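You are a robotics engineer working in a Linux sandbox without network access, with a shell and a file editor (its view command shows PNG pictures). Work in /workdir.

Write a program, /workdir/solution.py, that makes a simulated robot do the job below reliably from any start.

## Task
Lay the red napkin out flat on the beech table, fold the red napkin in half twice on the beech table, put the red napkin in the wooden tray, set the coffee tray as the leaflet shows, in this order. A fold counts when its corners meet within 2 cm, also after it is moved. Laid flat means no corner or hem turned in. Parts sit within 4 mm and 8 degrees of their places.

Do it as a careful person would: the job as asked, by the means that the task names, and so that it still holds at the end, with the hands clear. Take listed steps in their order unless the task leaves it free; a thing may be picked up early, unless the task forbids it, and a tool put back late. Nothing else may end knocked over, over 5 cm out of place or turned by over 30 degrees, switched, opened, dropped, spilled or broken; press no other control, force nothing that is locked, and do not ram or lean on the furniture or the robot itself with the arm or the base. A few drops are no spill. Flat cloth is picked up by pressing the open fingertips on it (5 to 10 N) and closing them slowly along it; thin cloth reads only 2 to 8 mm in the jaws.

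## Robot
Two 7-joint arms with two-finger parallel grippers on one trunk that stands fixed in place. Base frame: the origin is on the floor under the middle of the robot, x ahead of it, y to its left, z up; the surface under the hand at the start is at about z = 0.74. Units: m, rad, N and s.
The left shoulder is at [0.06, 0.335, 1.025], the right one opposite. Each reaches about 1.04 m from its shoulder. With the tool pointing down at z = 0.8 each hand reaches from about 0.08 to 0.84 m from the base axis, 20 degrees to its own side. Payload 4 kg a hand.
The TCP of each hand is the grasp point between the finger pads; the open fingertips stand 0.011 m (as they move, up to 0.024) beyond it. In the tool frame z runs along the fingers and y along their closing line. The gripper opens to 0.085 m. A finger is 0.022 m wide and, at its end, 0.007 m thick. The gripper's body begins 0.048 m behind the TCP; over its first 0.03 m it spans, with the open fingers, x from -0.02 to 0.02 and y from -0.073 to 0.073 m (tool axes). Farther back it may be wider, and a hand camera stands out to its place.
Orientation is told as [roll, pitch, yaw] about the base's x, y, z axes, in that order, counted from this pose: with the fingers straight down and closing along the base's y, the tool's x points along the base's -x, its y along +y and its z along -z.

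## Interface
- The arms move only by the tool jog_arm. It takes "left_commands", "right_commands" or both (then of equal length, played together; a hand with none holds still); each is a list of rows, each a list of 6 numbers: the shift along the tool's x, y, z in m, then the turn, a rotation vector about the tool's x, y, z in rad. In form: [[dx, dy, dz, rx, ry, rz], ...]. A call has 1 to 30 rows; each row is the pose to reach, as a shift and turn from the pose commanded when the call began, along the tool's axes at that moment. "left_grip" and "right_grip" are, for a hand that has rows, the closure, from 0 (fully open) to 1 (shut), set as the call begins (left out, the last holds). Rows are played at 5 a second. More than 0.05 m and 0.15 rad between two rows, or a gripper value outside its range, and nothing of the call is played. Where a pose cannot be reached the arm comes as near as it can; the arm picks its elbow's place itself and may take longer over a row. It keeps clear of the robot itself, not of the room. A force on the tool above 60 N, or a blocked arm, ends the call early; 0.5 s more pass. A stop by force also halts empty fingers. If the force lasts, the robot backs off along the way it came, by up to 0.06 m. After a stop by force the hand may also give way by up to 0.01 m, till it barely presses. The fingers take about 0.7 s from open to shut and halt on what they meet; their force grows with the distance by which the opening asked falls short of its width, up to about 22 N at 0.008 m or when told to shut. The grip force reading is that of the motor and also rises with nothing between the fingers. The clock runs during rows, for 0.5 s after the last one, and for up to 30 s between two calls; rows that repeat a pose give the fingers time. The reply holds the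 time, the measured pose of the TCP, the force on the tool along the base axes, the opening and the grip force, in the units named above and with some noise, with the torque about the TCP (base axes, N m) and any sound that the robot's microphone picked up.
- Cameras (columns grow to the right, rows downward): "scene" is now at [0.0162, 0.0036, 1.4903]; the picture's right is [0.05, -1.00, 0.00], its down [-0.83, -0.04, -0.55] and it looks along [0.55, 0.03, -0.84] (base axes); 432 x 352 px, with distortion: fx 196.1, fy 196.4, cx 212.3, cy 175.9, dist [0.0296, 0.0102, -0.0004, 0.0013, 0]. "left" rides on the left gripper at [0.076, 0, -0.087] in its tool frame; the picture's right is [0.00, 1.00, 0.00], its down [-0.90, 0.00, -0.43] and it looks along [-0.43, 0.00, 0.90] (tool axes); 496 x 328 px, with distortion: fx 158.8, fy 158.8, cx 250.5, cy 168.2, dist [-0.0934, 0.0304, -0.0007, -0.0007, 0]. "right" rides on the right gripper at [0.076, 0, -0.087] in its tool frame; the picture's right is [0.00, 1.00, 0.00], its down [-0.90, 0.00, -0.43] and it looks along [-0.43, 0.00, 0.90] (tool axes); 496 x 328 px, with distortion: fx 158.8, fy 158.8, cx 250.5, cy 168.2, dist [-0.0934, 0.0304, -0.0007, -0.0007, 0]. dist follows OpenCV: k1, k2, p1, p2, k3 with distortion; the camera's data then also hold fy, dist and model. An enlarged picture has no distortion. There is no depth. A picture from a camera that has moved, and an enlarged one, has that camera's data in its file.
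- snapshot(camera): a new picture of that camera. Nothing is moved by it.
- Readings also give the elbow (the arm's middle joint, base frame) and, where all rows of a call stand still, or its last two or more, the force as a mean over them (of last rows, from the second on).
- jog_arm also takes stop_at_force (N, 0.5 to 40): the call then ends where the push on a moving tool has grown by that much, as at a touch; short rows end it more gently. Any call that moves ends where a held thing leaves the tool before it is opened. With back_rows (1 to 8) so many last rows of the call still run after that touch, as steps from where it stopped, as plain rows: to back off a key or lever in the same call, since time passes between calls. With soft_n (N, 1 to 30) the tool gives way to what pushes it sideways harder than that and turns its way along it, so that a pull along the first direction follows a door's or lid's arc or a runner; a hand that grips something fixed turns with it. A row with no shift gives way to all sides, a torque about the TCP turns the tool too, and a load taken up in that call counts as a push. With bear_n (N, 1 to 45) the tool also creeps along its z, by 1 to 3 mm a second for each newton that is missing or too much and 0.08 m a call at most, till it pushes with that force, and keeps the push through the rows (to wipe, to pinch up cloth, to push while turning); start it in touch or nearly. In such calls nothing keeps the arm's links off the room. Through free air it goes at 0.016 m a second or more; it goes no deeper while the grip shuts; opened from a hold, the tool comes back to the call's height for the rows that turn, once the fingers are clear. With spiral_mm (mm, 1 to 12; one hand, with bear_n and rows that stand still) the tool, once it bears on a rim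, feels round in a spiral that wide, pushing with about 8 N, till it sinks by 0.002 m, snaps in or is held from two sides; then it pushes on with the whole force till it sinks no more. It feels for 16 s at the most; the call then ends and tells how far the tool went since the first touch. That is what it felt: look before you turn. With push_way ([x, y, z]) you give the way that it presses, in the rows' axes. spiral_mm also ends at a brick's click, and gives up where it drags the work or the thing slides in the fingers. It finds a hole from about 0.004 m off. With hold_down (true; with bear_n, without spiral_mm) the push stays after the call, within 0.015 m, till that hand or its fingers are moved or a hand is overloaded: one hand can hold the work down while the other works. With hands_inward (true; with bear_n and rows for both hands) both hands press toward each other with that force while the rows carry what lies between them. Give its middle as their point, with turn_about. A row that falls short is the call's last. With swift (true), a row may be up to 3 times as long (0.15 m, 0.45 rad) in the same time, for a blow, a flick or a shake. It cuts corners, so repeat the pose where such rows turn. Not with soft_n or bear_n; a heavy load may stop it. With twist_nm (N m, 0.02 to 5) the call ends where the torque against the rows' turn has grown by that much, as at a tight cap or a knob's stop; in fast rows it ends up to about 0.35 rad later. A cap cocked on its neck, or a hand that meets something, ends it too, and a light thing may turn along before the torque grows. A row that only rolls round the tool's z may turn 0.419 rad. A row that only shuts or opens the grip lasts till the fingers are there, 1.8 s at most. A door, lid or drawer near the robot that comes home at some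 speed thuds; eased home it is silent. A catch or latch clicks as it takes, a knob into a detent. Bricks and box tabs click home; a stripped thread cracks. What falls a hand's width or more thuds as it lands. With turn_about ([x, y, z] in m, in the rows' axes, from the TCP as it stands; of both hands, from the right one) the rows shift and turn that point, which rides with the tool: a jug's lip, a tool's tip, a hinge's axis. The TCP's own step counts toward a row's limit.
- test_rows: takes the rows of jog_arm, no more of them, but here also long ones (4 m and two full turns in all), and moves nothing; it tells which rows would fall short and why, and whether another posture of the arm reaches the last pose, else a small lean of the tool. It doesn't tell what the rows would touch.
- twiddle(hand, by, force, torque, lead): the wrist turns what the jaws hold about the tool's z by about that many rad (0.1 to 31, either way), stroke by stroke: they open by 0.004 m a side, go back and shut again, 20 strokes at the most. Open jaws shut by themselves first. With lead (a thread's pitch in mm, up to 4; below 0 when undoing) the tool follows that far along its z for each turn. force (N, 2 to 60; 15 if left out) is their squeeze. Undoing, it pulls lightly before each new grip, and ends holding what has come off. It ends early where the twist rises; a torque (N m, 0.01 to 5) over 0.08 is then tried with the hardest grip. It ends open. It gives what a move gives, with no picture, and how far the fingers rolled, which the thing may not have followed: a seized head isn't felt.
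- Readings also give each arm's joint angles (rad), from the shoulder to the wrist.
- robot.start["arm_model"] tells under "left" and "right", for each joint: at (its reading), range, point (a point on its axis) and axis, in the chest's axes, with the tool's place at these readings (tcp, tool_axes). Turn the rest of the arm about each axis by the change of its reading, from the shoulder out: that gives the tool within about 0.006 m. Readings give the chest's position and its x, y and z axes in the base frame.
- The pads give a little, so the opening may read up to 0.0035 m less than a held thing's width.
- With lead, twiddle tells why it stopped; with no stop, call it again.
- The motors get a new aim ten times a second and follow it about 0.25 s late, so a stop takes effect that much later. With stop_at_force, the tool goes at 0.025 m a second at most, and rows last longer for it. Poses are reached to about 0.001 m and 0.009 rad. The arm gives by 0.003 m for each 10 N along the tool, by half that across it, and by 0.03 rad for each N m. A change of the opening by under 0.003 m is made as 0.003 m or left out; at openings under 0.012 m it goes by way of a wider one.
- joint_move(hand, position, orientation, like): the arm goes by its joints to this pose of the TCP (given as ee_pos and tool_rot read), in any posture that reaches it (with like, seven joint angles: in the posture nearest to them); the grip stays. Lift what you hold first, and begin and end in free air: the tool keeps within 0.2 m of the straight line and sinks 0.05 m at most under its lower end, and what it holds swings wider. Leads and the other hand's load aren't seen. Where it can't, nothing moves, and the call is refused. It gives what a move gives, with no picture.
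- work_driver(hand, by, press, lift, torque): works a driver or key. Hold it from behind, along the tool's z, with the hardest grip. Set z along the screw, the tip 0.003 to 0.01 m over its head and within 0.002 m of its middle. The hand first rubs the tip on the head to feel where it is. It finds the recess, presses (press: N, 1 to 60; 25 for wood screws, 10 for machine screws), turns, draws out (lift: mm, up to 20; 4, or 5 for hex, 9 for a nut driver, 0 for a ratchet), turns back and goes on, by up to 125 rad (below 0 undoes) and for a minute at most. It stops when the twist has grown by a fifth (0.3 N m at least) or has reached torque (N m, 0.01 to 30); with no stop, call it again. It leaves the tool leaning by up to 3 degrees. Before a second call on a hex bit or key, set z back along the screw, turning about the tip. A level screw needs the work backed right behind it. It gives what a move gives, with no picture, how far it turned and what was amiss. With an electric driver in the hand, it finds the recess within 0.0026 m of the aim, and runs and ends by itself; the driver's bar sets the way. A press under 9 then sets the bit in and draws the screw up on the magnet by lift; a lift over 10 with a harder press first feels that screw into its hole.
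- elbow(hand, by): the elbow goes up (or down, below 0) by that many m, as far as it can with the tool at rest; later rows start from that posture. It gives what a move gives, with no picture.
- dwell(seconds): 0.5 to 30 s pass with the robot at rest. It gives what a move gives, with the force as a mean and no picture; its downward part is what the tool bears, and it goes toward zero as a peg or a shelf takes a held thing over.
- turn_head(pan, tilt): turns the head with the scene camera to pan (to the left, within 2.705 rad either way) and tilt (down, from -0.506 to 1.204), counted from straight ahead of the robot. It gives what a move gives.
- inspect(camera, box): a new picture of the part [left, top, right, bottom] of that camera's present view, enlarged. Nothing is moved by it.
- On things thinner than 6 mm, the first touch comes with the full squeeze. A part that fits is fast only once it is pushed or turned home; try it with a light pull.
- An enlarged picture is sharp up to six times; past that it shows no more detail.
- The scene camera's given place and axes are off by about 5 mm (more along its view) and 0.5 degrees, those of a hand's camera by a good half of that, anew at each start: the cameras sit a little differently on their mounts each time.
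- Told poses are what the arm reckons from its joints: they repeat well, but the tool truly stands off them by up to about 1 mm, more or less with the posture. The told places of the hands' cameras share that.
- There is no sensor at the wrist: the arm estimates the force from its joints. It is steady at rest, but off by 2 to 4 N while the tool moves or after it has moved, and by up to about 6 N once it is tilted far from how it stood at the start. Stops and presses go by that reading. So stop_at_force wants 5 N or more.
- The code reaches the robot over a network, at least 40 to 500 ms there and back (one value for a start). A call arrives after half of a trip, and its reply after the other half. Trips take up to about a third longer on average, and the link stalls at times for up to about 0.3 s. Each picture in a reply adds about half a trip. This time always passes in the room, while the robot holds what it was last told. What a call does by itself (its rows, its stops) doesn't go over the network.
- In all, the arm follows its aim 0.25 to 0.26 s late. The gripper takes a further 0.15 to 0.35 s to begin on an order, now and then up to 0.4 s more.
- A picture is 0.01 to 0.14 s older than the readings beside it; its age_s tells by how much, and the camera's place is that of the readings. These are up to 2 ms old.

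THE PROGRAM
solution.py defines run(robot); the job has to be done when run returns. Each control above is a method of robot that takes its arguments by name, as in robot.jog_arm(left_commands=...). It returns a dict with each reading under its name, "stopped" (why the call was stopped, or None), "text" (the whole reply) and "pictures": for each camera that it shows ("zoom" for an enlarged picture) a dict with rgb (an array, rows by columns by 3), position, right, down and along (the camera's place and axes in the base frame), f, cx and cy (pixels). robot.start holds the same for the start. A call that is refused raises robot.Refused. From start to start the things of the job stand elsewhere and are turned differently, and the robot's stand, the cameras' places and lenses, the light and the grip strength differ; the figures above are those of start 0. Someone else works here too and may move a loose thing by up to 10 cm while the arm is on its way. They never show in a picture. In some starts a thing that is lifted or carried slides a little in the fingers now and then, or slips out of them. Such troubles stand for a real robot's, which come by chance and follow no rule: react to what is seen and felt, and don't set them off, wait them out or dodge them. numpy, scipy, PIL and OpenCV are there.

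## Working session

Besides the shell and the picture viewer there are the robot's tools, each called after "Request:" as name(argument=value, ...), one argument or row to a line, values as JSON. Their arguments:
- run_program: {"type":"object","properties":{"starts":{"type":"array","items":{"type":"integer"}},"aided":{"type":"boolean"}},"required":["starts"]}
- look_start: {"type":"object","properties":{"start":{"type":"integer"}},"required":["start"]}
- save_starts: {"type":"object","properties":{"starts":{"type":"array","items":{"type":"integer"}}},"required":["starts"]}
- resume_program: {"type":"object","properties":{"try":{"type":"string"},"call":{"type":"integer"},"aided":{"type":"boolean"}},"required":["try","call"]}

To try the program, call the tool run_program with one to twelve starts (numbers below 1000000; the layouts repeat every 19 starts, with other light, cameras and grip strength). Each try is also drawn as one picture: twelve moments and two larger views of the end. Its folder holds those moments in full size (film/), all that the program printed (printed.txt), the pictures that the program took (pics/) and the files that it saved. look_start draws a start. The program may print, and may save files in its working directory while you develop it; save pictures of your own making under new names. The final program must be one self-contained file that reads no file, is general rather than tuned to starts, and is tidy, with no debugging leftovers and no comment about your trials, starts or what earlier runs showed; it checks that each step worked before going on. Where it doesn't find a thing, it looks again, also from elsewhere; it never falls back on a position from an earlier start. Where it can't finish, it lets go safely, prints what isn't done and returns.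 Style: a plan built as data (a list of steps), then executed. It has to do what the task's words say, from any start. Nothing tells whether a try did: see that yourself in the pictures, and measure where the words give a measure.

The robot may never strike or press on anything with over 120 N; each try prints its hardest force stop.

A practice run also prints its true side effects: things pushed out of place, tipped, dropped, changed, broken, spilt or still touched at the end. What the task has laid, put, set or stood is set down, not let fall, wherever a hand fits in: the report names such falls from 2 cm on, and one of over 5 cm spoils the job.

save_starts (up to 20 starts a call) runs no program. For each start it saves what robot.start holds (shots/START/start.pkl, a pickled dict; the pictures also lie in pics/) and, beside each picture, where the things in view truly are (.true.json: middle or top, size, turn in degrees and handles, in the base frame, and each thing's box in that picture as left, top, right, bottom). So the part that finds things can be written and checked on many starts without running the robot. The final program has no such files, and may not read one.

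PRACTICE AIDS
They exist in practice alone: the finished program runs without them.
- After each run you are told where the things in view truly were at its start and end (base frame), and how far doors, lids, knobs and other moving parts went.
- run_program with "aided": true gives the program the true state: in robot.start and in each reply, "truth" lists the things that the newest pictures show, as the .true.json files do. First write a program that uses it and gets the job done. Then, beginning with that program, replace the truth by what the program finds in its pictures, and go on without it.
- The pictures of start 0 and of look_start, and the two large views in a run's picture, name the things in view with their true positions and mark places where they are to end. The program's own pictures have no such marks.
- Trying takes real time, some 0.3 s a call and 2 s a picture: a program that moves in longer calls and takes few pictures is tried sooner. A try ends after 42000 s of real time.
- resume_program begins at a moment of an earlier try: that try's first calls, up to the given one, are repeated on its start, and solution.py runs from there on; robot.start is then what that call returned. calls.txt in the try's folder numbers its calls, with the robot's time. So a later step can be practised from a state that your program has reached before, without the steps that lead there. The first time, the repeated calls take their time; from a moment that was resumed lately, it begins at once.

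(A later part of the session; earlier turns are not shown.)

```bash
cd /workdir; cat src/20_room.py src/30_clothvis.py
```

```text
# ---------------------------------------------------------------- seeing the table

class Box:
    """A rectangle on the table. Its yaw is the heading of its first side."""

    def __init__(self, centre, yaw, size):
        self.centre, self.yaw, self.size = np.array(centre, float), float(yaw), np.array(size, float)

    def place(self, local):
        return self.centre + turned(local, self.yaw)

    def local(self, xy):
        return turned(xy - self.centre, -self.yaw)

    def corners(self):
        return self.place(self.size / 2 * [(1, 1), (-1, 1), (-1, -1), (1, -1)])

    def outside_by(self, xy):
        return np.max(np.abs(self.local(xy)) - self.size / 2, axis=-1)


def best_box(view, feature, size, yaws, front_only=False):
    """The rectangle of this size in which the feature most exceeds that of its surround, and by how much."""
    reach = int((length(size) / 2 + 0.03) / view.step)
    offsets = -np.moveaxis(np.mgrid[-reach:reach + 1, -reach:reach + 1], 0, -1) * view.step
    found = []
    for yaw in yaws:
        shape = Box((0, 0), yaw, size)
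        outside = shape.outside_by(offsets)
        inner = np.clip(0.5 - outside / view.step, 0, 1) * (1 + 2 * (outside > -0.02))
        outer = np.clip(0.5 + outside / view.step, 0, 1) * (outside < 0.02)
        if front_only:
            outer *= shape.local(offsets)[..., 1] < 0
        kernel = inner / inner.sum() - outer / outer.sum()
        response = cv2.filter2D(feature.astype(np.float32), -1, kernel.astype(np.float32),
                                borderType=cv2.BORDER_CONSTANT)
        _, score, _, pixel = cv2.minMaxLoc(response)
        found.append((score, Box(view.place(pixel), yaw, size)))
    return max(found, key=lambda option: option[0])


def first_fall(places, profile, by):
    """The first of the places at which the profile has dropped by so much within three steps."""
    return float(places[3 + np.argmax(np.append(profile[:-4] - profile[3:-1], np.inf) > by)])


def tones(view, wood):
    """How much redder, yellower and lighter than the bare wood each place is."""
    return [channel - np.median(channel[wood & view.seen])
            for channel in (view.red, view.yellow, np.log(view.rgb[..., 1]))]


# For each thing: the size and the height of its outline, and its colour as a function of the tones.
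OUTLINES = {
    "crockery tray": ((0.27, 0.19), 0.006, lambda red, yellow, light: (-red - 0.2) / 0.15 * (light < 0.3)),
    "wooden tray": ((0.245, 0.245), 0.018,
                    lambda red, yellow, light: (red - 0.3 * np.clip(light, -0.5, 0.5) - 0.04) / 0.2 * (yellow > -0.05)),
    "leaflet": ((0.42, 0.02), 0.005, lambda red, yellow, light: (-yellow - 0.08) / 0.1 * np.clip(light / 0.2, 0, 1)),
    "coffee tray": ((0.25, 0.15), 0.007,
                    lambda red, yellow, light: np.maximum((yellow - 0.03) / 0.2, (light - 0.3) / 0.15)),
}


class Room:
    """Where the table's edges, the three trays and the leaflet are."""

    def __init__(self, picture):
        low, high = (0.1, -0.8), (0.9, 0.72)
        view = TopView(picture, low, high, 0.004, TABLE_Z)
        x, y = view.xy[..., 0], view.xy[..., 1]
        middle = (x > 0.28) & (x < 0.62) & (np.abs(y) < 0.55)
        _, yellow, light = tones(view, middle)
        near, aside = x[:, 0] < 0.33, y[0] > 0.4
        self.front = first_fall(x[near, 0], np.median(light[near][:, np.abs(y[0]) < 0.5], axis=1), 0.22) + 0.006
        tint = np.median(yellow[(x[:, 0] > 0.4) & (x[:, 0] < 0.9)][:, aside], axis=0)
        self.left = first_fall(y[0, aside][::-1], tint[::-1], 0.12) - 0.004
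        self.things = {}
        for name, (_, height, _) in OUTLINES.items():
            view = TopView(picture, low, high, 0.004, TABLE_Z + height)
            if not self._find(name, view, middle, np.radians(np.arange(-134, -45, 2))):
                raise StepFailed(f"the {name} is not to be seen")

    def _find(self, name, view, wood, yaws):
        size, _, colour = OUTLINES[name]
        free = view.seen & self.on_table(view.xy, -0.02) & (self.clearance(view.xy, but=name) > -0.005)
        if name == "leaflet":
            free &= (view.xy[..., 0] > self.front + 0.2) & (np.abs(view.xy[..., 1]) < 0.5)
        elif "leaflet" in self.things:
            free &= view.xy[..., 0] < self.back(view.xy[..., 1])
        feature = np.clip(colour(*tones(view, wood)), 0, 1) * free
        score, box = best_box(view, feature, np.array(size), yaws, front_only=name == "leaflet")
        if score > 0.25:
            self.things[name] = Box(box.place((0, 0.09)), box.yaw, (0.42, 0.2)) if name == "leaflet" else box
        return score > 0.25

    def find_again(self, name, picture):
        """Bring a tray's place up to date from a nearer picture. Tells whether it shows there."""
        box = self.things[name]
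        view = TopView(picture, box.centre - 0.3, box.centre + 0.3, 0.0025, TABLE_Z + OUTLINES[name][1])
        wood = self.on_table(view.xy) & (self.clearance(view.xy) > 0.01)
        return self._find(name, view, wood, box.yaw + np.radians(np.arange(-30, 31, 1.5)))

    def shift(self, offset):
        self.front, self.left = self.front + offset[0], self.left + offset[1]
        for box in self.things.values():
            box.centre += offset

    def on_table(self, xy, margin=0.0):
        return (xy[..., 0] > self.front + margin) & (xy[..., 1] < self.left - margin)

    def clearance(self, xy, but=None):
        """How far these points are from the trays and the leaflet."""
        return np.min([np.ones(np.shape(xy)[:-1])]
                      + [box.outside_by(xy) for name, box in self.things.items() if name != but], axis=0)

    def free_sides(self):
        """The least and the greatest y of the free strip between the trays."""
        return (max(self.things[name].corners()[:, 1].max() for name in ("coffee tray", "crockery tray")),
                self.things["wooden tray"].corners()[:, 1].min())

    def back(self, y):
        """The x of the leaflet's foot line at this y."""
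        leaflet = self.things["leaflet"]
        foot = leaflet.place((0, -0.1))
        return foot[0] + (y - foot[1]) / np.tan(leaflet.yaw)


# ---------------------------------------------------------------- seeing the napkin

NAPKIN = 0.295
CHECK_PERIOD = 0.03425
STRIPE_WIDTH = 0.0145
FIRST_STRIPE = (0.006, 0.020)   # from a hem to the middle of its first red stripe: two hems of each kind


def stripes(distance, first):
    off = np.abs(wrap(distance - first, CHECK_PERIOD))
    return np.clip((STRIPE_WIDTH / 2 - off) / 0.004 + 0.5, 0, 1)


def gingham(across, along):
    """Redness of the check pattern where these two stripe profiles cross."""
    return (0.17 * np.add.outer(across, along) + 0.34 * np.outer(across, along)).astype(np.float32)


def cloth_tones(view):
    """The redness that shows the checks, and the tint that tells wood from cloth."""
    return (1 - np.exp(-view.red)).astype(np.float32), np.clip(view.yellow - 0.2 * view.red, -0.4, 0.8).astype(np.float32)


class Corner:
    """A true corner of the napkin, lying open on the table."""

    def __init__(self, xy, legs, kinds, score, index):
        self.xy, self.legs, self.score, self.index = xy, legs, score, index
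        self.parity = sum(kinds) % 2    # neighbouring corners differ in this


class Cloth:
    """The napkin's outline in a top view, with the hems and corners that its pattern confirms."""

    def __init__(self, view, allowed):
        self.view = view
        usable = view.seen & allowed
        self.redness, tint = cloth_tones(view)
        wood = (tint > np.percentile(tint[usable], 90) - 0.13) & usable
        wood_tint, wood_red = np.median(tint[wood]), np.median(view.red[wood])
        bright = view.rgb[..., 0] > 0.3 * np.median(view.rgb[..., 0][wood])
        checks = (view.red > wood_red + 0.4) & (tint < wood_tint - 0.1) & bright & usable
        whites = ndimage.maximum_filter(checks, 25) & (view.red < wood_red) & bright
        white_tint = np.percentile(tint[whites], 25) if whites.any() else -1.0
        paler = np.clip(0.55 * (wood_tint - white_tint), 0.05, 0.125)
        mask = (tint < wood_tint - paler) & (view.red > wood_red - 0.55) & bright & usable
        mask = ndimage.binary_opening(mask | checks, np.ones((3, 3)))
        labels, count = ndimage.label(mask)
        votes = np.bincount(labels[checks], minlength=count + 1)
        votes[0] = 0
        self.found = votes.max() * view.step ** 2 > 4e-5
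        if not self.found:
            return
        self.mask = ndimage.binary_fill_holes(labels == votes.argmax())
        self.area = self.mask.sum() * view.step ** 2
        self.middle = view.xy[self.mask].mean(axis=0)
        self._trace_outline(usable)
        self.hem = self._hem_scores() > 0.72
        self.corners = self._find_corners()

    def _trace_outline(self, usable):
        """Outline points 1 mm apart, counterclockwise, with their inward normals."""
        contours = cv2.findContours(self.mask.astype(np.uint8), cv2.RETR_EXTERNAL, cv2.CHAIN_APPROX_NONE)[0]
        points = self.view.place(max(contours, key=len)[:, 0])
        points = ndimage.gaussian_filter1d(points, 1.0, axis=0, mode="wrap")
        if cv2.contourArea(points.astype(np.float32), True) < 0:
            points = points[::-1]
        points = np.vstack([points, points[:1]])
        run = np.concatenate([[0], np.cumsum(length(np.diff(points, axis=0)))])
        even = np.arange(0, run[-1], 0.001)
        self.outline = np.stack([np.interp(even, run, points[:, k]) for k in (0, 1)], axis=1)
        tangent = ndimage.gaussian_filter1d(self.outline, 6, axis=0, order=1, mode="wrap")
        self.normal = turned(tangent / length(tangent)[:, None], np.pi / 2)
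        self.cut = self.view.at(ndimage.binary_erosion(usable, iterations=3), self.outline) < 0.5

    def _hem_scores(self):
        """For each outline point, how well the pattern beside it fits a hem rather than a fold."""
        depth, along = np.arange(2, 31) * 0.001, np.arange(-18, 19) * 0.001
        strip = self.view.at(self.redness, self.outline[:, None] + self.normal[:, None] * depth[:, None])
        strip = np.pad(strip, ((18, 18), (0, 0)), mode="wrap")
        scores = [cv2.matchTemplate(strip, gingham(stripes(along, phase), stripes(depth, first)),
                                    cv2.TM_CCOEFF_NORMED)[:, 0]
                  for first in FIRST_STRIPE for phase in np.arange(16) * CHECK_PERIOD / 16]
        return np.where(self.cut, 0, np.max(scores, axis=0))

    def _find_corners(self):
        outline, count = self.outline, len(self.outline)
        ahead, behind = np.roll(outline, -15, axis=0) - outline, np.roll(outline, 15, axis=0) - outline
        angle = (np.arctan2(behind[:, 1], behind[:, 0]) - np.arctan2(ahead[:, 1], ahead[:, 0])) % (2 * np.pi)
        sharpest = (angle == ndimage.minimum_filter1d(angle, 21, mode="wrap")) & (angle < 2.2) & ~self.cut
        depth = np.arange(2, 36) * 0.001
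        corners = []
        for index in np.flatnonzero(sharpest):
            legs = []
            for sense in (1, -1):
                points = outline[(index + sense * np.arange(4, 28)) % count]
                axis = np.linalg.svd(points - points.mean(axis=0), full_matrices=False)[2][0]
                legs.append((points.mean(axis=0), axis * np.sign(axis @ (points[-1] - points[0]))))
            (a, u), (b, v) = legs
            if abs(u @ v) > 0.55:
                continue
            xy = a + u * np.linalg.solve(np.column_stack([u, -v]), b - a)[0]
            if length(xy - outline[index]) > 0.006:
                continue
            patch = self.view.at(self.redness, xy + depth[:, None, None] * u + depth[None, :, None] * v)
            score, kinds = max(
                (correlation(patch, gingham(stripes(depth, FIRST_STRIPE[i]), stripes(depth, FIRST_STRIPE[j]))), (i, j))
                for i in (0, 1) for j in (0, 1))
            if score > 0.72:
                corners.append(Corner(xy, (u, v), kinds, score, index))
        return corners

    def hem_runs(self):
        """Stretches of the outline that are one hem, as (first index, number of points)."""
        count = len(self.outline)
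        hem = ndimage.minimum_filter1d(ndimage.maximum_filter1d(self.hem, 25, mode="wrap"), 25, mode="wrap")
        for corner in self.corners:
            hem[(corner.index + np.arange(-30, 31)) % count] = True
        bend = np.sum(np.roll(self.normal, 9, axis=0) * np.roll(self.normal, -9, axis=0), axis=1)
        for corner in self.corners:
            bend[(corner.index + np.arange(-22, 23)) % count] = 1
        hem &= bend > 0.8
        hem[[corner.index for corner in self.corners]] = False
        starts = np.flatnonzero(hem & ~np.roll(hem, 1))
        return [(int(first), int(np.argmin(np.roll(hem, -first)))) for first in starts]

    def weave_at(self, xy):
        """The heading of the checks about these places, to within a quarter turn."""
        down, right = np.gradient(cv2.GaussianBlur(self.redness, (0, 0), 1.5))
        slope = down + 1j * right
        votes = slope ** 4 / (np.abs(slope) ** 2 + 1e-9) * ndimage.binary_erosion(self.mask, iterations=4)
        real, imaginary = (self.view.at(cv2.GaussianBlur(part, (0, 0), 12), xy) for part in (votes.real, votes.imag))
        return np.arctan2(imaginary, real) / 4

    def quadrangle(self):
        """The outline's four outermost points: far left, near left, near right and far right."""
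        yaw = wrap(np.radians(cv2.minAreaRect((1000 * self.outline).astype(np.float32))[2]), np.pi / 2)
        return self.outline[np.argmax(self.outline @ unit(yaw + np.pi / 4 + np.pi / 2 * np.arange(4)), axis=0)]

    def frame(self):
        """Where the lines through the outline's four sides meet: the corners, as they would be if none were turned in."""
        ends = np.roll(self.quadrangle(), -1, axis=0)
        lines = []
        for first, last in zip(self.quadrangle(), ends):
            along, aside = turned(self.outline - first, -heading(last - first)).T
            on_side = (np.abs(along / length(last - first) - 0.5) < 0.42) & (np.abs(aside) < 0.04)
            if on_side.sum() < 10:
                return self.quadrangle()
            vx, vy, x, y = cv2.fitLine((1000 * self.outline[on_side]).astype(np.float32), cv2.DIST_L1, 0, 0.01, 0.01).ravel()
            lines.append((-vy, vx, (vx * y - vy * x) / 1000))
        pairs = np.stack([lines, np.roll(lines, 1, axis=0)], axis=1).astype(float)
        return np.array([np.linalg.lstsq(pair[:, :2], pair[:, 2], rcond=None)[0] for pair in pairs])

    def sides(self):
        """The lengths of the frame's left, near, right and far sides."""
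        corners = self.frame()
        return length(np.roll(corners, -1, axis=0) - corners)

    def bulge(self):
        """How far the outline strays from the frame."""
        polygon = (1000 * self.frame()).astype(np.float32)
        return max(abs(cv2.pointPolygonTest(polygon, point, True)) for point in (1000 * self.outline[::4]).tolist()) / 1000

    def blunted(self):
        """By how much the outline falls short of each corner of the frame."""
        corners = self.frame()
        outward = corners - corners.mean(axis=0)
        outward /= length(outward)[:, None]
        return np.sum(corners * outward, axis=1) - (self.outline @ outward.T).max(axis=0)

    def edge_towards(self, xy, way):
        """Where a line from this place in this direction leaves the cloth."""
        ahead, aside = turned(self.outline - xy, -heading(way)).T
        return xy + way * ahead[np.abs(aside) < max(0.01, 2 * np.abs(aside).min())].max()

    def shift_to(self, view, xy):
        """How far the part about this place lies elsewhere in another top view, and how alike the two are."""
        patch = xy - np.moveaxis(np.mgrid[-40:41, -40:41], 0, -1) * view.step
        likeness = sum(weight * cv2.matchTemplate(theirs, self.view.at(ours, patch), cv2.TM_CCOEFF_NORMED)
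                       for weight, ours, theirs in zip((0.3, 0.7), cloth_tones(self.view), cloth_tones(view)))
        shifts = view.xy[40:-40, 40:-40] - xy
        best = np.unravel_index(np.argmax(likeness - 2 * (length(shifts) > CHECK_PERIOD / 2)), likeness.shape)
        return shifts[best], float(likeness[best])

    def first_stripe(self, edge, inward, depth):
        """How far in from this point the red stripes begin, to within a period, going by the checks at this depth."""
        steps = np.linspace(-CHECK_PERIOD, CHECK_PERIOD, 64, endpoint=False)
        patch = edge + (depth + steps)[:, None, None] * inward + 0.5 * steps[:, None] * turned(inward, np.pi / 2)
        wave = self.view.at(self.redness, patch).mean(axis=1) @ np.exp(2j * np.pi * (depth + steps) / CHECK_PERIOD)
        return float(np.angle(wave)) * CHECK_PERIOD / (2 * np.pi)

    def corner_stripes(self, number):
        """How far from this corner of the frame the red stripes begin, along each of its two sides."""
        corner, after, _, before = np.roll(self.frame(), -number, axis=0)
        legs = direction(after - corner), direction(before - corner)
        return np.array([self.first_stripe(corner + 0.04 * across, along, 0.04) for along, across in (legs, legs[::-1])])
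```

```bash
cd /workdir; cat src/35_job.py src/40_handling.py
```

```text
# ---------------------------------------------------------------- getting ready, and the wooden tray

PARKED = {"left": pose((0.42, 0.40), 1.03, np.pi / 2), "right": pose((0.42, -0.42), 1.03, -np.pi / 2)}
RIM_MIDDLE = 0.1165      # from the wooden tray's centre
STRIP_WIDTH = 0.50       # the free strip wanted for spreading the napkin


def way_to_park(hand, tool):
    """Up first, and apart from the other hand before turning."""
    lifted = pose(tool[:2], max(tool[2], 0.90), tool[5])
    return [lifted, pose(0.65 * tool[:2] + 0.35 * PARKED[hand][:2], max(tool[2], 0.96), tool[5]), PARKED[hand]]


class Job:
    """The robot and what it knows of the table."""

    def __init__(self, robot):
        self.rig = Rig(robot)
        self.room = None
        self.tray_shift = np.zeros(2)    # how far the robot itself has slid the wooden tray
        self.misses = 0                  # pinches in a row that did not get the napkin
        self.top_stripes = None          # where the stripes begin at the corner that the folds bring to the top
        self.chance = np.random.default_rng(0)
        self.parts = {}
        self.parts_set = []

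    def park(self, hands=HANDS):
        """Raise these hands and take them to the sides, out of the scene camera's view and of each other's way."""
        rig = self.rig
        for _ in range(3):
            away = [hand for hand in hands if length(rig.aim[hand][:3] - PARKED[hand][:3]) > 0.03]
            if away:
                rig.dash({hand: way_to_park(hand, rig.aim[hand]) for hand in away})
            astray = [hand for hand in away if rig.wound_up(hand) or length(rig.aim[hand] - PARKED[hand]) > 0.1]
            if all([rig.repose(hand, shifted(PARKED[hand], 0.02)) for hand in astray]):
                return

    def strip_middle(self):
        """The y at which the napkin is laid out."""
        right, left = self.room.free_sides()
        return float(np.clip(0.0, right + 0.21, max(left - 0.21, right + 0.21)))


def survey(job):
    """Bring the arms into their usual posture and find the things on the table."""
    rig = job.rig
    for hand in HANDS:
        if rig.wound_up(hand) or rig.reply[hand + "_joint angles"][6] < 0.9:
            rig.repose(hand, pose((0.45, 0.27 * SIDE[hand]), 1.05, 0.0))
    rig.level_head()
    rig.dash({"left": pose((0.42, 0.40), 1.08, np.pi / 2), "right": pose((0.42, -0.45), 1.08, -np.pi / 2)})
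    for hand in HANDS:
        rig.gauge_by_fingers(hand)
    scene = rig.snapshot("scene")
    job.room = room = Room(scene)
    from_afar = room.things["wooden tray"]
    near = look_at_wooden_tray(job)
    offset = near.centre - from_afar.centre
    if length(offset) < 0.035:
        room.things["wooden tray"] = from_afar
        room.shift(offset)
        rig.camera_error["scene"][:3] = scene.axes @ at_height(offset, 0.0)
    room.things["wooden tray"] = near


def look_at_wooden_tray(job):
    for height in (1.06, 1.11):
        job.rig.dash({"left": pose(job.room.things["wooden tray"].centre + (0, 0.06), height, np.pi / 2)})
        if job.room.find_again("wooden tray", job.rig.snapshot("left")):
            return job.room.things["wooden tray"]
    raise StepFailed("the wooden tray is not to be seen")


def slide_wooden_tray(job, shift):
    """Take the tray by the middle of its left rim and slide it, till it has been slid by this much in all."""
    rig, room = job.rig, job.room
    for _ in range(6):
        tray = room.things["wooden tray"]
        if length(shift - job.tray_shift) < 0.012:
            return
        outward = np.pi / 2 + wrap(tray.yaw, np.pi / 2)
        grip = pose(tray.centre + RIM_MIDDLE * unit(outward), 0.780, outward + np.pi / 2)
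        rig.dash({"left": shifted(grip, 0.25)}, {"left": 0.045})
        if not room.find_again("wooden tray", rig.snapshot("left")):
            look_at_wooden_tray(job)
        if length(room.things["wooden tray"].centre - tray.centre) > 0.012:
            continue
        rig.move({"left": shifted(grip, 0.03)}, rest=1)
        if rig.move({"left": grip}, speed=0.025, stop_at_force=8):
            rig.stay(["left"], gap=0.0)
            if 0.002 < rig.gap("left") < 0.02:
                rig.move({"left": shifted(grip, xy=shift - job.tray_shift)}, speed=0.15, rest=1)
                way = rig.aim["left"][:2] - grip[:2]
                job.tray_shift += way
                room.things["wooden tray"] = Box(tray.centre + way, tray.yaw, tray.size)
            rig.stay(["left"], gap=0.04)
        rig.move({"left": shifted(rig.aim["left"], 0.08)}, go_on=True)
        look_at_wooden_tray(job)
    raise StepFailed("the wooden tray would not slide")


def make_room(job):
    """Slide the wooden tray aside, as far as spreading the napkin needs."""
    room = job.room
    right, left = room.free_sides()
    way = min(STRIP_WIDTH - (left - right), room.left - 0.01 - room.things["wooden tray"].corners()[:, 1].max())
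    if way > 0.03:
        slide_wooden_tray(job, job.tray_shift + (0, way))


def return_wooden_tray(job):
    slide_wooden_tray(job, np.zeros(2))


# ---------------------------------------------------------------- handling the napkin

SHUT_TIP = fingertip(0.0)
TRAY_FLOOR_Z = 0.745
HELD_GAP = 0.001         # the jaws read less than this when they are empty
RIDGE_INSET = 0.016      # from a hem to a pinch whose ridge runs away from that hem
RIDGE_OFFSET = 0.0255    # from a hem to a pinch whose ridge runs along that hem

# Discs that cover a hand seen from above: how far ahead of the TCP, how far aside, and the radius.
HAND_DISCS = np.array([(0, 0, 0.055), (-0.075, 0, 0.035), (0, 0.05, 0.022), (0, -0.05, 0.022)])


class Pinch:
    """A place to take the napkin by, and the heading of the ridge that the jaws raise there."""

    def __init__(self, spot, ridge, opening, lean=(0.0, 0.0)):
        self.spot, self.ridge, self.opening, self.lean = spot, ridge, opening, lean

    def tool(self, hand, height):
        """The pose with the open fingertips this high over the place."""
        z = TABLE_Z + height + fingertip(self.opening) - SHUT_TIP
        return within_reach(hand, fingertips_at(self.spot, z, self.ridge, self.lean))


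def fingertips_at(xy, z, yaw, lean=(0.0, 0.0)):
    """The pose that brings the shut fingertips here, with the hand leaning over by this vector of angles."""
    ahead, aside = turned(lean, -yaw)
    tool = pose(xy, z, yaw, ahead, -aside)
    tool[:3] -= SHUT_TIP * axes_of(tool)[:, 2]
    return tool


def within_reach(hand, tool):
    """The pose, leaned about its fingertips if the arm's reach asks for it."""
    leaned = leaned_into_reach(hand, tool)
    leaned[:3] += SHUT_TIP * (axes_of(tool)[:, 2] - axes_of(leaned)[:, 2])
    leaned[2] += 0.011 * abs(leaned[4] - tool[4])
    return leaned


def hand_discs(tool):
    return tool[:2] + turned(HAND_DISCS[:, :2], tool[5])


def awkwardness(room, hand, tool):
    """How ill a pose near the table suits an arm, and how near it comes to the leaflet."""
    x, y = hand_discs(tool).T
    return (3 * (not yaw_allowed(hand, tool)) + 60 * beyond_reach(hand, tool) + abs(tool[4])
            + 60 * max((x + HAND_DISCS[:, 2] - room.back(y)).max() - 0.015, 0))


def crowding(first, second):
    """By how much the two hands or their wrists would overlap."""
    radii = HAND_DISCS[:, 2]
    overlap = radii[:, None] + radii - length(hand_discs(first)[:, None] - hand_discs(second))
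    return max(overlap.max(), 0.125 - length(wrist_of(first) - wrist_of(second)), 0)


def level_corners(low, high):
    return at_height([low, high, (low[0], high[1]), (high[0], low[1])], TABLE_Z)


def see_cloth(job, picture, low, high, in_tray=False):
    """What a picture shows of the napkin, either on the bare table or inside the wooden tray."""
    room, view = job.room, TopView(picture, low, high, z=(TRAY_FLOOR_Z if in_tray else TABLE_Z) + 0.002)
    if in_tray:
        return Cloth(view, room.things["wooden tray"].outside_by(view.xy) < -0.008)
    allowed = room.on_table(view.xy, 0.002) & (room.clearance(view.xy) > 0.004)
    return Cloth(view, allowed & (view.xy[..., 0] < room.back(view.xy[..., 1]) - 0.006))


def look_into_tray(job):
    tray = look_at_wooden_tray(job)
    picture = job.rig.enlarge("left", at_height(tray.corners(), TRAY_FLOOR_Z))
    return see_cloth(job, picture, tray.centre - 0.2, tray.centre + 0.2, in_tray=True)


def look_at_napkin(job):
    """The napkin as it lies between the trays, else anywhere on the table, else in the wooden tray."""
    room = job.room
    job.park()
    right, left = room.free_sides()
    for margin in (0.02, 0.3):
        low = (room.front - 0.01, right - margin)
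        high = (max(room.back(right), room.back(left)), left + margin)
        cloth = see_cloth(job, job.rig.enlarge("scene", level_corners(low, high)), low, high)
        if cloth.found and cloth.area > 0.005:
            return cloth
    cloth = look_into_tray(job)
    if not cloth.found:
        raise StepFailed("the napkin is not to be seen")
    return cloth


def follow(job, waypoints, **options):
    """Lead the hands through these sets of poses, also if the cloth leaves one of them on the way."""
    return job.rig.move({hand: [tools[hand] for tools in waypoints] for hand in waypoints[0]}, go_on=True, **options)


def holding(job, hands):
    return [hand for hand in hands if job.rig.gap(hand) > HELD_GAP]


def approach(job, cloth, pinches):
    """Hover over the pinches and correct them by the hands' own cameras. Tells whether the napkin is still there."""
    rig = job.rig
    hover = {hand: pinch.tool(hand, 0.105) for hand, pinch in pinches.items()}
    rig.dash({hand: [pose(0.7 * rig.aim[hand][:2] + 0.3 * tool[:2], 0.97, tool[5]), shifted(tool, 0.03), tool]
              for hand, tool in hover.items()}, {hand: pinch.opening for hand, pinch in pinches.items()})
    for hand, pinch in pinches.items():
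        if length(rig.aim[hand][:3] - hover[hand][:3]) > 0.01:
            return False
        shift, likeness = cloth.shift_to(TopView(rig.snapshot(hand), pinch.spot - 0.07, pinch.spot + 0.07), pinch.spot)
        if likeness > 0.52:
            pinch.spot = pinch.spot + shift
        elif job.misses < 2:
            return False
    return True


def slack_for(pinches):
    """How far each hand goes toward the other before closing, so that the jaws need not stretch the cloth."""
    if len(pinches) == 1:
        return dict.fromkeys(pinches, np.zeros(2))
    line = direction(pinches["left"].spot - pinches["right"].spot)
    return {hand: -SIDE[hand] * line * pinch.opening / 2 * abs(line @ unit(pinch.ridge + np.pi / 2))
            for hand, pinch in pinches.items()}


def press_and_close(job, pinches, force):
    rig, slack = job.rig, slack_for(pinches)
    rig.move({hand: pinch.tool(hand, 0.005) for hand, pinch in pinches.items()}, speed=0.14)
    rig.move({hand: [rig.aim[hand]] * 3 + [shifted(rig.aim[hand], xy=slack[hand])] for hand in pinches},
             speed=0.04, bear_n=force)
    rig.stay(pinches, gap=0.0, rows=4, bear_n=force)


def take(job, cloth, pinches, force=7):
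    """Pinch the napkin at these places. Tells whether every hand holds it; if not, none is left on it."""
    if approach(job, cloth, pinches):
        press_and_close(job, pinches, force)
        if len(holding(job, pinches)) == len(pinches):
            job.misses = 0
            return True
        let_go(job, {hand: pinch.opening for hand, pinch in pinches.items()},
               {hand: -slack for hand, slack in slack_for(pinches).items()})
    job.misses += 1
    return False


def let_go(job, openings, sweeps):
    """Open the fingers while they rest on the cloth and sweep it, which smooths the pinched ridge out again."""
    rig = job.rig
    rig.stay(openings, rows=2, bear_n=4)
    rig.move({hand: shifted(rig.aim[hand], xy=sweeps[hand]) for hand in openings}, openings,
             speed=0.04, rest=2, go_on=True, bear_n=4)
    rig.move({hand: shifted(rig.aim[hand], 0.06) for hand in openings}, speed=0.15, go_on=True)
```

```bash
cd /workdir; cat src/42_flatten.py
```

```text
# ---------------------------------------------------------------- laying the napkin flat

HANG_Z = 1.075           # of the fingertips, with the napkin hanging clear of the table
TUCK = 0.010             # an outline that falls this far short of a corner has that corner turned in
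SPREADS = 30


class Hold(Pinch):
    """A pinch on the outline, with the way from there into the cloth, the hems it lies on and the corner it is."""

    def __init__(self, spot, ridge, opening, inward, worth, hems=(), corner=None):
        super().__init__(spot, ridge, opening)
        self.inward, self.worth, self.hems, self.corner = direction(inward), worth, set(hems) - {-1}, corner

    def with_yaw(self, yaw):
        hold = copy.copy(self)
        hold.ridge = yaw
        return hold


def corner_holds(corner, wider, hems=()):
    return [Hold(corner.xy + RIDGE_INSET * along + (RIDGE_OFFSET + wider / 2) * across, heading(along), 0.04 + wider,
                 along + across, 2 * corner.score - 0.7, hems, corner) for along, across in (corner.legs, corner.legs[::-1])]


def holds_on(job, cloth):
    """The places at which the napkin can be taken. Each miss makes the jaws open wider."""
    room, outline, normal, count = job.room, cloth.outline, cloth.normal, len(cloth.outline)
    wider = 0.008 * min(job.misses, 2)
    hem_at = np.full(count, -1)
    for number, (first, size) in enumerate(cloth.hem_runs()):
        hem_at[(first + np.arange(size)) % count] = number if size > 30 else -1
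    holds = [hold for corner in cloth.corners
             for hold in corner_holds(corner, wider, hem_at[[corner.index - 5, (corner.index + 5) % count]])]
    inward = np.roll(outline, 22, axis=0) + np.roll(outline, -22, axis=0) - 2 * outline
    sharpness = np.sum(inward * normal, axis=1) / 0.044
    tips = (sharpness == ndimage.maximum_filter1d(sharpness, 25, mode="wrap")) & (sharpness > 0.4)
    inward = inward * (sharpness > 0)[:, None] + 0.01 * normal
    spots = outline + 0.025 * inward / length(inward)[:, None]
    weave = cloth.weave_at(spots)
    for i in np.flatnonzero((tips | (np.arange(count) % 14 == 0)) & ~cloth.cut):
        if any(length(corner.xy - outline[i]) < 0.04 for corner in cloth.corners):
            continue
        if hem_at[i] >= 0 and sharpness[i] < 0.2:
            holds.append(Hold(outline[i] + RIDGE_INSET * normal[i], heading(normal[i]), 0.05 + wider, normal[i], 0.45,
                              [hem_at[i]]))
        else:
            holds += [Hold(spots[i], weave[i] + quarter, 0.05 + wider, inward[i], 0.7 * sharpness[i] * tips[i])
                      for quarter in (0, np.pi / 2)]

    def free(hold):
        fingers = hold.spot + np.outer((1, -1), unit(hold.ridge + np.pi / 2)) * (hold.opening / 2 + 0.004)
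        off_rim = np.abs(room.things["wooden tray"].outside_by(fingers) + 0.005).min() > 0.02
        return (room.on_table(fingers, 0.008).all() and room.clearance(fingers, but="wooden tray").min() > 0.02
                and off_rim and cloth.view.at(cloth.mask, hold.spot) > 0.5)

    return [hold for hold in holds if free(hold)]


def neighbouring_corners(first, second):
    return bool(first.corner and second.corner and first.corner.parity != second.corner.parity
                and min(first.corner.score, second.corner.score) > 0.77 and length(first.spot - second.spot) < 0.30)


def promise(first, second, last_hem):
    """How well the napkin is likely to open when it hangs from these two holds."""
    line = first.spot - second.spot
    span, worth = length(line), first.worth + second.worth
    if span < 0.15:
        return -np.inf
    worth += sum(0.4 * abs(unit(hold.ridge) @ line) / span for hold in (first, second) if hold.corner)
    if last_hem is not None and max(abs(hold.spot[0] - last_hem) for hold in (first, second)) < 0.065:
        worth -= 3
    if neighbouring_corners(first, second):
        return worth + 3
    if first.hems & second.hems:
        return worth + 0.2 + 7 * span
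    return worth - 8 * max(span - 0.24, 0) - 2 * bool(first.corner and second.corner)


class Spread:
    """One go at spreading the napkin: lift it, pull it taut between the hands, and draw it over the table.

    The hands lay it forward (way 1) or backward (way -1), whichever leaves the held hem leading, unless it is
    to be turned over.
    """

    def __init__(self, job, holds, turn_over=False):
        self.job, self.y, self.turn_over = job, job.strip_middle(), turn_over
        room = job.room
        far = min(room.back(self.y + 0.17), room.back(self.y - 0.17))
        self.turn, self.way, self.span, self.widest, self.by_hem = 0.0, 1, 0.0, 0.0, False
        if len(holds) == 2:
            left, right = holds["left"], holds["right"]
            line = left.spot - right.spot
            self.turn = wrap(np.pi / 2 - heading(line))
            self.span = length(line) - sum(length(slack) for slack in slack_for(holds).values())
            self.widest = min(0.35, 2 * min(abs(side - self.y) for side in room.free_sides()) - 0.13)
            self.by_hem = neighbouring_corners(left, right) or bool(left.hems & right.hems)
            if self.by_hem and not turn_over and turned(left.inward + right.inward, self.turn)[0] > 0:
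                self.way = -1
            if neighbouring_corners(left, right):
                self.widest = NAPKIN - sum(RIDGE_INSET if abs(unit(hold.ridge) @ direction(line)) > 0.707
                                           else RIDGE_OFFSET + hold.opening / 2 for hold in (left, right))
        self.end = min(far - 0.09, room.front + 0.29) if self.way > 0 else room.front + 0.07
        self.start = room.front + 0.03 if self.way > 0 else min(self.end + 0.33, far - 0.015)
        choices = [self._wrist_choices(hand, hold) for hand, hold in holds.items()]
        self.cost, best = min(((self._cost(choice), choice) for choice in itertools.product(*choices)),
                              key=lambda option: option[0])
        self.holds = {hand: hold for hand, (_, hold, _) in zip(holds, best)}
        self.last_yaws = {hand: yaw for hand, (_, _, yaw) in zip(holds, best)}

    def _wrist_choices(self, hand, hold):
        """The best ways to turn a wrist: what each costs, the hold with its yaw, and the yaw at the end."""
        room, choices = self.job.room, []
        middle = middle_yaw(hand, hold.spot)
        nearest = middle + wrap(hold.ridge - middle, np.pi)
        for yaw in (nearest, nearest - np.sign(nearest - middle) * np.pi):
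            first = awkwardness(room, hand, hold.with_yaw(yaw).tool(hand, 0.0))
            below = np.floor((yaw + self.turn) / (np.pi / 2))
            for last_yaw in np.pi / 2 * (below + np.arange(*((0, 2) if self.span else (-1, 3)))):
                last = fingertips_at((self.end, self.y + SIDE[hand] * self.span / 2), TABLE_Z, last_yaw)
                twist = abs(last_yaw - yaw - self.turn) * (1.5 if self.by_hem else 0.25)
                trailing = self.way * turned(hold.inward, last_yaw - yaw)[0] * (-1 if self.turn_over else 1)
                cost = first + awkwardness(room, hand, within_reach(hand, last)) + twist + 0.8 * max(trailing, 0)
                choices.append((cost + 0.02 * abs(SIDE[hand] * yaw - 1.6), hold.with_yaw(yaw), last_yaw))
        return choices

    def _cost(self, choice):
        cost = sum(part[0] for part in choice)
        if len(choice) == 1:
            return cost
        holds = {hand: hold for hand, (_, hold, _) in zip(HANDS, choice)}
        slack = slack_for(holds)
        down = [shifted(hold.tool(hand, 0.0), xy=slack[hand]) for hand, hold in holds.items()]
        pairs = [down, [shifted(tool, xy=0.2 * (PARKED[hand][:2] - tool[:2])) for hand, tool in zip(HANDS, down)],
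                 [pose((0, SIDE[hand] * self.span / 2), 1, yaw) for hand, (_, _, yaw) in zip(HANDS, choice)]]
        return (cost + 100 * max(crowding(*pair) for pair in pairs) + 4 * max(abs(self.turn) - 1.65, 0)
                + 0.08 * abs(self.turn) + 0.3 * (self.way < 0))

    def _poses(self, hands, middle, z, span, part=1.0):
        """The hands about this middle, with this part of their turn done."""
        line = unit(np.pi / 2 - (1 - part) * self.turn)
        yaws = {hand: (1 - part) * self.holds[hand].ridge + part * self.last_yaws[hand] for hand in hands}
        return {hand: within_reach(hand, fingertips_at(middle + SIDE[hand] * line * span / 2, z, yaws[hand]))
                for hand in hands}

    def _tips(self, hands):
        rig = self.job.rig
        tips = np.array([(rig.aim[hand][:3] + SHUT_TIP * axes_of(rig.aim[hand])[:, 2])[:2] for hand in hands])
        return tips.mean(axis=0), length(tips[0] - tips[-1])

    def run(self, cloth):
        """Tells whether all the hands held the napkin to the end."""
        job, rig = self.job, self.job.rig
        if not take(job, cloth, self.holds):
            return False
        hands = list(self.holds)
        taken, span = self._tips(hands)
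        above = np.array([self.start, self.y])
        follow(job, [self._poses(hands, taken + part * (above - taken), z, span, part)
                     for part, z in ((0, 0.80), (0.25, 0.90), (0.5, 0.98), (0.75, 1.04), (1, HANG_Z))])
        if len(holding(job, hands)) == 2 and self.widest > span + 0.004:
            taut = not rig.move(self._poses(hands, above, HANG_Z, self.widest), stop_at_force=5)
            span = self._tips(hands)[1] - 0.01 * taut
        held = holding(job, hands)
        if len(held) == 1 < len(hands):
            job.park(set(hands) - set(held))
            span = 0.0
        if held:
            self._lay(held, span)
        return held == hands

    def _lay(self, hands, span):
        """Lay the napkin down behind the hands: drawn over the table's front edge, or lowered toward the robot."""
        front, start, end, way = self.job.room.front, self.start, self.end, self.way
        if way > 0:
            path = [(front - 0.025, 1.035), (front - 0.025, 0.915), (front + 0.11, 0.80)]
        else:
            path = [(start + part * (end - start), z) for part, z in ((0, 1.035), (0.2, 0.985), (0.5, 0.90), (0.8, 0.815))]
        path += [(end + 0.008 * way, 0.772), (end, TABLE_Z + 0.004)]
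        follow(self.job, [self._poses(hands, np.array([x, self.y]), z, span) for x, z in path], speed=0.18)
        sweeps = {}
        for hand in hands:
            outward, across = np.array([way, SIDE[hand] * (span > 0)]), unit(self.last_yaws[hand] + np.pi / 2)
            sweeps[hand] = outward * (0.015, 0.004) + across * (across @ outward) * self.holds[hand].opening / 2
        let_go(self.job, {hand: self.holds[hand].opening + 0.004 for hand in hands}, sweeps)


def plan_spread(job, cloth, last_hem, one_handed):
    """The most promising way to lift the napkin that also suits the arms."""
    holds = holds_on(job, cloth)
    if not holds:
        raise StepFailed("no part of the napkin lies free")
    for hold in holds:
        hold.worth += job.chance.normal(0, 0.06 + 0.15 * job.misses)
    pairs = [(promise(*pair, last_hem), pair) for pair in itertools.combinations(holds, 2) if not one_handed]
    best, best_value = None, -1.0
    for value, pair in sorted(pairs, key=lambda option: -option[0])[:80]:
        for left, right in (pair, pair[::-1]):
            if value > best_value and left.spot[1] > right.spot[1] - 0.06:
                spread = Spread(job, {"left": left, "right": right})
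                if value - spread.cost > best_value and spread.cost < 2:
                    best, best_value = spread, value - spread.cost
    if best:
        return best
    singles = sorted(holds, key=lambda hold: -hold.worth - 4 * length(hold.spot - cloth.middle))[:6]
    spreads = [(hold, Spread(job, {hand: hold})) for hold in singles for hand in HANDS]
    return min(spreads, key=lambda option: option[1].cost + 0.1 * singles.index(option[0]))[1]


def plan_turning_over(job, cloth):
    """A lay that turns the napkin over, so that its most blunted corner comes to lie near, with the tuck on top."""
    frame = cloth.frame()
    legs = [[direction(frame[(k + step) % 4] - frame[k]) for step in (1, -1)] for k in range(4)]
    holds = [corner_holds(Corner(frame[k], legs[k], (k, 0), 1.0, 0), 0.0) for k in range(4)]
    spreads = [Spread(job, {"left": left, "right": right}, turn_over=True)
               for k in range(4) if np.argmax(cloth.blunted()) not in (k, (k + 1) % 4)
               for left, right in itertools.product(holds[k], holds[(k + 1) % 4]) if left.spot[1] > right.spot[1] - 0.06]
    return min(spreads, key=lambda spread: spread.cost)


def stroke_corners(job, cloth, pairs, stretch):
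    """Run the shut fingertips out over these pairs of corners, which turns them back out, and then pull them apart."""
    rig, frame = job.rig, cloth.frame()
    for pair in pairs:
        corners = dict(zip(HANDS, frame[list(pair)]))
        outward = {hand: direction(corner - frame.mean(axis=0)) for hand, corner in corners.items()}
        ends = {hand: Pinch(corners[hand] - 0.014 * outward[hand], SIDE[hand] * np.pi / 2, 0.0) for hand in HANDS}
        if not approach(job, cloth, ends):
            job.misses += 1
            return
        job.misses = 0
        first, last = ({hand: shifted(end.tool(hand, 0.004), xy=-back * outward[hand]) for hand, end in ends.items()}
                       for back in (0.041, 0.0))
        follow(job, [{hand: shifted(tool, 0.025) for hand, tool in first.items()}])
        follow(job, [first, last], speed=0.06)
        if stretch:
            pull = np.clip((NAPKIN * np.sqrt(2) - length(corners["left"] - corners["right"])) / 2, 0, 0.015) + 0.004
            rig.move({hand: [last[hand]] * 3 + [shifted(last[hand], xy=pull * outward[hand])] for hand in HANDS},
                     speed=0.04, rest=1, bear_n=5)
        rig.move({hand: shifted(rig.aim[hand], 0.08) for hand in HANDS}, speed=0.15)


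def is_whole_square(cloth, slack):
    """Whether the outline is the whole napkin, with no hem turned in."""
    return (cloth.area > (0.965 - 3 * slack) * NAPKIN ** 2 and cloth.sides().min() > 0.282 - slack
            and cloth.bulge() < 0.012 + slack / 2 and cloth.hem.mean() > 0.8 - 2 * slack)


def flatten(job):
    """Spread the napkin again and again, each time by the best places that show, and smooth it, till it lies flat."""
    areas, last_hem, smoothed, eased = [], None, 0, 0.0
    for _ in range(SPREADS):
        cloth = look_at_napkin(job)
        if smoothed and is_whole_square(cloth, eased) and cloth.blunted().max() < TUCK:
            return
        if smoothed < 2 and is_whole_square(cloth, 0.012 if smoothed else 0.03):
            stroke_corners(job, cloth, [(0, 2), (1, 3)], stretch=True)
            smoothed, eased = smoothed + 1, min(eased + 0.002, 0.008)
            continue
        if smoothed and is_whole_square(cloth, 0.02) and cloth.blunted().max() > TUCK:
            spread = plan_turning_over(job, cloth)
        else:
            areas += [cloth.area] * (not job.misses)
            stuck = len(areas) > 3 and max(areas[-3:]) < 0.58 * NAPKIN ** 2
            spread = plan_spread(job, cloth, last_hem, one_handed=stuck or job.misses > 3)
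        if len(spread.holds) == 1:
            areas.clear()
        if spread.run(cloth):
            last_hem = spread.end if spread.by_hem else None
            if spread.turn_over:
                stroke_corners(job, look_at_napkin(job), [(1, 2)], stretch=False)
        smoothed = 0
    raise StepFailed("the napkin would not lie flat")
```

```bash
cd /workdir; cat src/45_fold.py
```

```text
# ---------------------------------------------------------------- folding the napkin and putting it away

FORWARD = np.array([1.0, 0.0])
SCOOP_OPENING = 0.054
SCOOP_DEPTH = 0.046      # from an edge to the fingertips, once they have scooped it up
TRIES = 4

# The fingertips' way in the second fold: how far past the crease as a part of their first distance from it, the
# height, and how far the hand leans ahead.
FOLD_ARC = [(-1.0, 0.775, 0.0), (-0.75, 0.812, 0.0), (-0.4, 0.832, 0.1), (0.0, 0.838, 0.25), (0.4, 0.828, 0.45),
            (0.8, 0.79, 0.65), (1.0, 0.758, 0.85)]
PAGE_DEPTH = 0.103       # from the hem to where the turned half lies smooth while the jaws still hold it


def is_rectangle(cloth, size, slack):
    """Whether the outline is a rectangle of this depth and width."""
    return cloth.found and np.abs(cloth.sides() - np.tile(size, 2)).max() < slack and cloth.bulge() < slack


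def shortfall(stripes_now, stripes_before):
    """How far the top layer's hem lies inside the outline, going by how far its stripes have moved in."""
    return wrap(stripes_now - stripes_before - 0.01, CHECK_PERIOD) + 0.01


def corners_meet(job, cloth, where):
    """Whether the napkin lies folded in four, with the top layer reaching the outline's corner nearest to this place."""
    if not is_rectangle(cloth, (NAPKIN / 2, NAPKIN / 2), 0.014):
        return False
    return length(shortfall(cloth.corner_stripes(np.argmin(length(cloth.frame() - where))), job.top_stripes)) < 0.015


def side_middles(cloth):
    """The middles of a rectangular outline's left and right edges, and the direction from the right one to the left."""
    frame = cloth.frame()
    left, right = frame[:2].mean(axis=0), frame[2:].mean(axis=0)
    line = direction(left - right)
    return cloth.edge_towards(left, line), cloth.edge_towards(right, -line), line


def views_of(job, size):
    """The napkin as it shows at each try at taking it, for as long as it is a rectangle of this size."""
    for _ in range(TRIES):
        cloth = look_at_napkin(job)
        if not is_rectangle(cloth, size, 0.025):
            raise StepFailed("the napkin has lost its shape")
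        yield cloth
    raise StepFailed("the napkin could not be picked up")


def fold_once(job):
    """Lift the napkin by the middles of its side hems, so that it hangs folded, and draw it onto the table."""
    rig, front, y = job.rig, job.room.front, job.strip_middle()
    for cloth in views_of(job, (NAPKIN, NAPKIN)):
        left, right, line = side_middles(cloth)
        pinches = {hand: Pinch(edge - SIDE[hand] * RIDGE_INSET * line, heading(line) - np.pi * (hand == "right"),
                               0.042 + 0.004 * job.misses) for hand, edge in zip(HANDS, (left, right))}
        if take(job, cloth, pinches):
            break
    job.top_stripes = cloth.corner_stripes(3)
    span = length(pinches["left"].spot - pinches["right"].spot)
    crease = min(0.29, min(job.room.back(y + 0.15), job.room.back(y - 0.15)) - front - 0.11)
    path = [{hand: fingertips_at(pinch.spot, 0.92, pinch.ridge) for hand, pinch in pinches.items()}]
    path += [{hand: fingertips_at((front + x, y + SIDE[hand] * span / 2), z, SIDE[hand] * np.pi / 2, 0.5 * FORWARD)
              for hand in HANDS} for x, z in ((-0.03, 0.92), (-0.03, 0.81), (0.06, 0.77), (crease, 0.751))]
    follow(job, path, speed=0.15, rest=1)
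    rig.stay(HANDS, gap=0.02, rows=2)
    follow(job, [{hand: shifted(rig.aim[hand], up, ahead * FORWARD) for hand in HANDS}
                 for ahead, up in ((0.03, 0.0), (0.045, 0.07))], speed=0.1)
    if not is_rectangle(look_at_napkin(job), (NAPKIN / 2, NAPKIN), 0.011):
        raise StepFailed("the first fold is not true")


def scoop(job, cloth, edge, outward):
    """Take all layers at this point of the left or right edge. Returns where the fingertips hold them, or None.

    One finger holds the layers down while the other, on the table, pushes them all up against it.
    """
    rig = job.rig
    pinch = Pinch(edge - (SCOOP_DEPTH - SCOOP_OPENING / 2) * outward, np.pi + wrap(heading(outward) + np.pi / 2, np.pi),
                  SCOOP_OPENING, 0.06 * outward)
    if approach(job, cloth, {"left": pinch}):
        rig.move({"left": pinch.tool("left", 0.007)}, speed=0.12)
        rig.stay(["left"], rows=4, bear_n=7)
        for gap in SCOOP_OPENING * np.array([2, 1, 0]) / 3:
            rig.move({"left": shifted(rig.aim["left"], xy=-SCOOP_OPENING / 6 * outward)}, {"left": gap}, speed=0.02, bear_n=7)
        if holding(job, ["left"]):
            job.misses = 0
            return pinch.spot - SCOOP_OPENING / 2 * outward
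        let_go(job, {"left": SCOOP_OPENING}, {"left": SCOOP_OPENING / 2 * outward})
    job.misses += 1
    return None


def lead_left(job, tools, **options):
    follow(job, [{"left": within_reach("left", tool)} for tool in tools], **options)


def iron(job, edge, outward, yaw, floor):
    """Run the shut fingertips out to this edge, just over the folded napkin, to take out the ridge left by the jaws."""
    first, last = (fingertips_at(edge - inset * outward, floor + 0.008, yaw) for inset in (0.062, 0.014))
    job.rig.dash({"left": shifted(first, 0.05)}, {"left": 0.0})
    lead_left(job, [first, last], speed=0.08, rest=1)
    lead_left(job, [shifted(last, 0.08)], speed=0.15)


def draw_page_home(job, crease, line, first_stripe):
    """Watch the turned half's stripes from above, and draw it on till its hem will come to lie on the hem below."""
    rig = job.rig
    rig.dash({"right": pose(crease - 0.016 * line, 1.03, heading(line) - np.pi)}, {"right": FULL_GAP})
    low, high = crease - (0.13, 0.06), crease + (0.13, 0.22)
    for _ in range(3):
        cloth = see_cloth(job, rig.enlarge("right", level_corners(low, high)), low, high)
        if not cloth.found:
            break
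        edge = crease + line * np.percentile((cloth.outline - crease) @ line, 95)
        short = shortfall(cloth.first_stripe(edge, -line, PAGE_DEPTH), first_stripe)
        if short < 0.003:
            break
        rig.move({"left": shifted(rig.aim["left"], xy=short * line)}, speed=0.05, rest=1, go_on=True)
    job.park(["right"])


def fold_again(job):
    """Scoop up the folded strip's right end, and turn it over onto the left end like a page."""
    rig = job.rig
    for cloth in views_of(job, (NAPKIN / 2, NAPKIN)):
        left, right, line = side_middles(cloth)
        tips = scoop(job, cloth, right, -line)
        if tips is not None:
            break
    radius, yaw = length(left - right) / 2 - SCOOP_DEPTH, np.pi + heading(line) - np.pi / 2
    crease = tips + radius * line
    lead_left(job, [fingertips_at(crease + part * radius * line, z, yaw, lean * line) for part, z, lean in FOLD_ARC],
              speed=0.12, rest=1)
    draw_page_home(job, crease, line, cloth.first_stripe(right, line, PAGE_DEPTH))
    lean = FOLD_ARC[-1][2]
    for gap in (0.025, 0.05):
        rig.move({"left": shifted(rig.aim["left"], 0.0125 * np.sin(lean), -0.0125 * np.cos(lean) * line)}, {"left": gap},
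                 speed=0.03, go_on=True)
    rig.move({"left": shifted(rig.aim["left"], 0.003, 0.04 * line)}, speed=0.06, go_on=True)
    rig.move({"left": shifted(rig.aim["left"], 0.08, 0.01 * line)}, speed=0.15, go_on=True)
    hem, nearer = crease + (radius + SCOOP_DEPTH) * line, turned(line, np.pi / 2)
    for aside in (0.0, 0.055):
        iron(job, hem + aside * nearer, line, yaw, TABLE_Z)
    if not corners_meet(job, look_at_napkin(job), hem + NAPKIN / 4 * nearer):
        raise StepFailed("the second fold is not true")


def put_away(job):
    """Scoop the folded napkin up by its four corners, and tow it over the rim into the wooden tray."""
    rig, tray = job.rig, look_at_wooden_tray(job)
    for cloth in views_of(job, (NAPKIN / 2, NAPKIN / 2)):
        line = side_middles(cloth)[2]
        beside_corner = cloth.frame()[1] + 0.02 * turned(line, -np.pi / 2)
        tips = scoop(job, cloth, cloth.edge_towards(beside_corner, line), line)
        if tips is not None:
            break
    straight = heading(tray.centre - tips)
    travel = straight + np.clip(wrap(tray.yaw + np.pi / 4 - straight, np.pi / 2), -0.25, 0.35)
    end, yaw = tray.centre + 0.055 * unit(travel + 0.15), travel + np.pi / 4
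    path = [fingertips_at(tips + 0.03 * line, 0.78, heading(line) + np.pi / 2 - 0.15)]
    path += [fingertips_at(end - back * unit(travel), z, yaw)
             for back, z in ((0.2, 0.79), (0.1, 0.79), (0.04, 0.775), (0.0, TRAY_FLOOR_Z + 0.011))]
    lead_left(job, path, speed=0.1, spin=0.5, rest=1)
    outward = unit(yaw - np.pi / 2)
    for gap in (0.016, 0.032, 0.048):
        rig.move({"left": shifted(rig.aim["left"], xy=0.008 * outward)}, {"left": gap}, speed=0.025, go_on=True)
    rig.move({"left": shifted(rig.aim["left"], 0.06)}, speed=0.12, go_on=True)
    iron(job, end + SCOOP_DEPTH * outward, outward, yaw, TRAY_FLOOR_Z)
    if not corners_meet(job, look_into_tray(job), end + SCOOP_DEPTH * outward):
        raise StepFailed("the napkin does not lie folded in the wooden tray")
```

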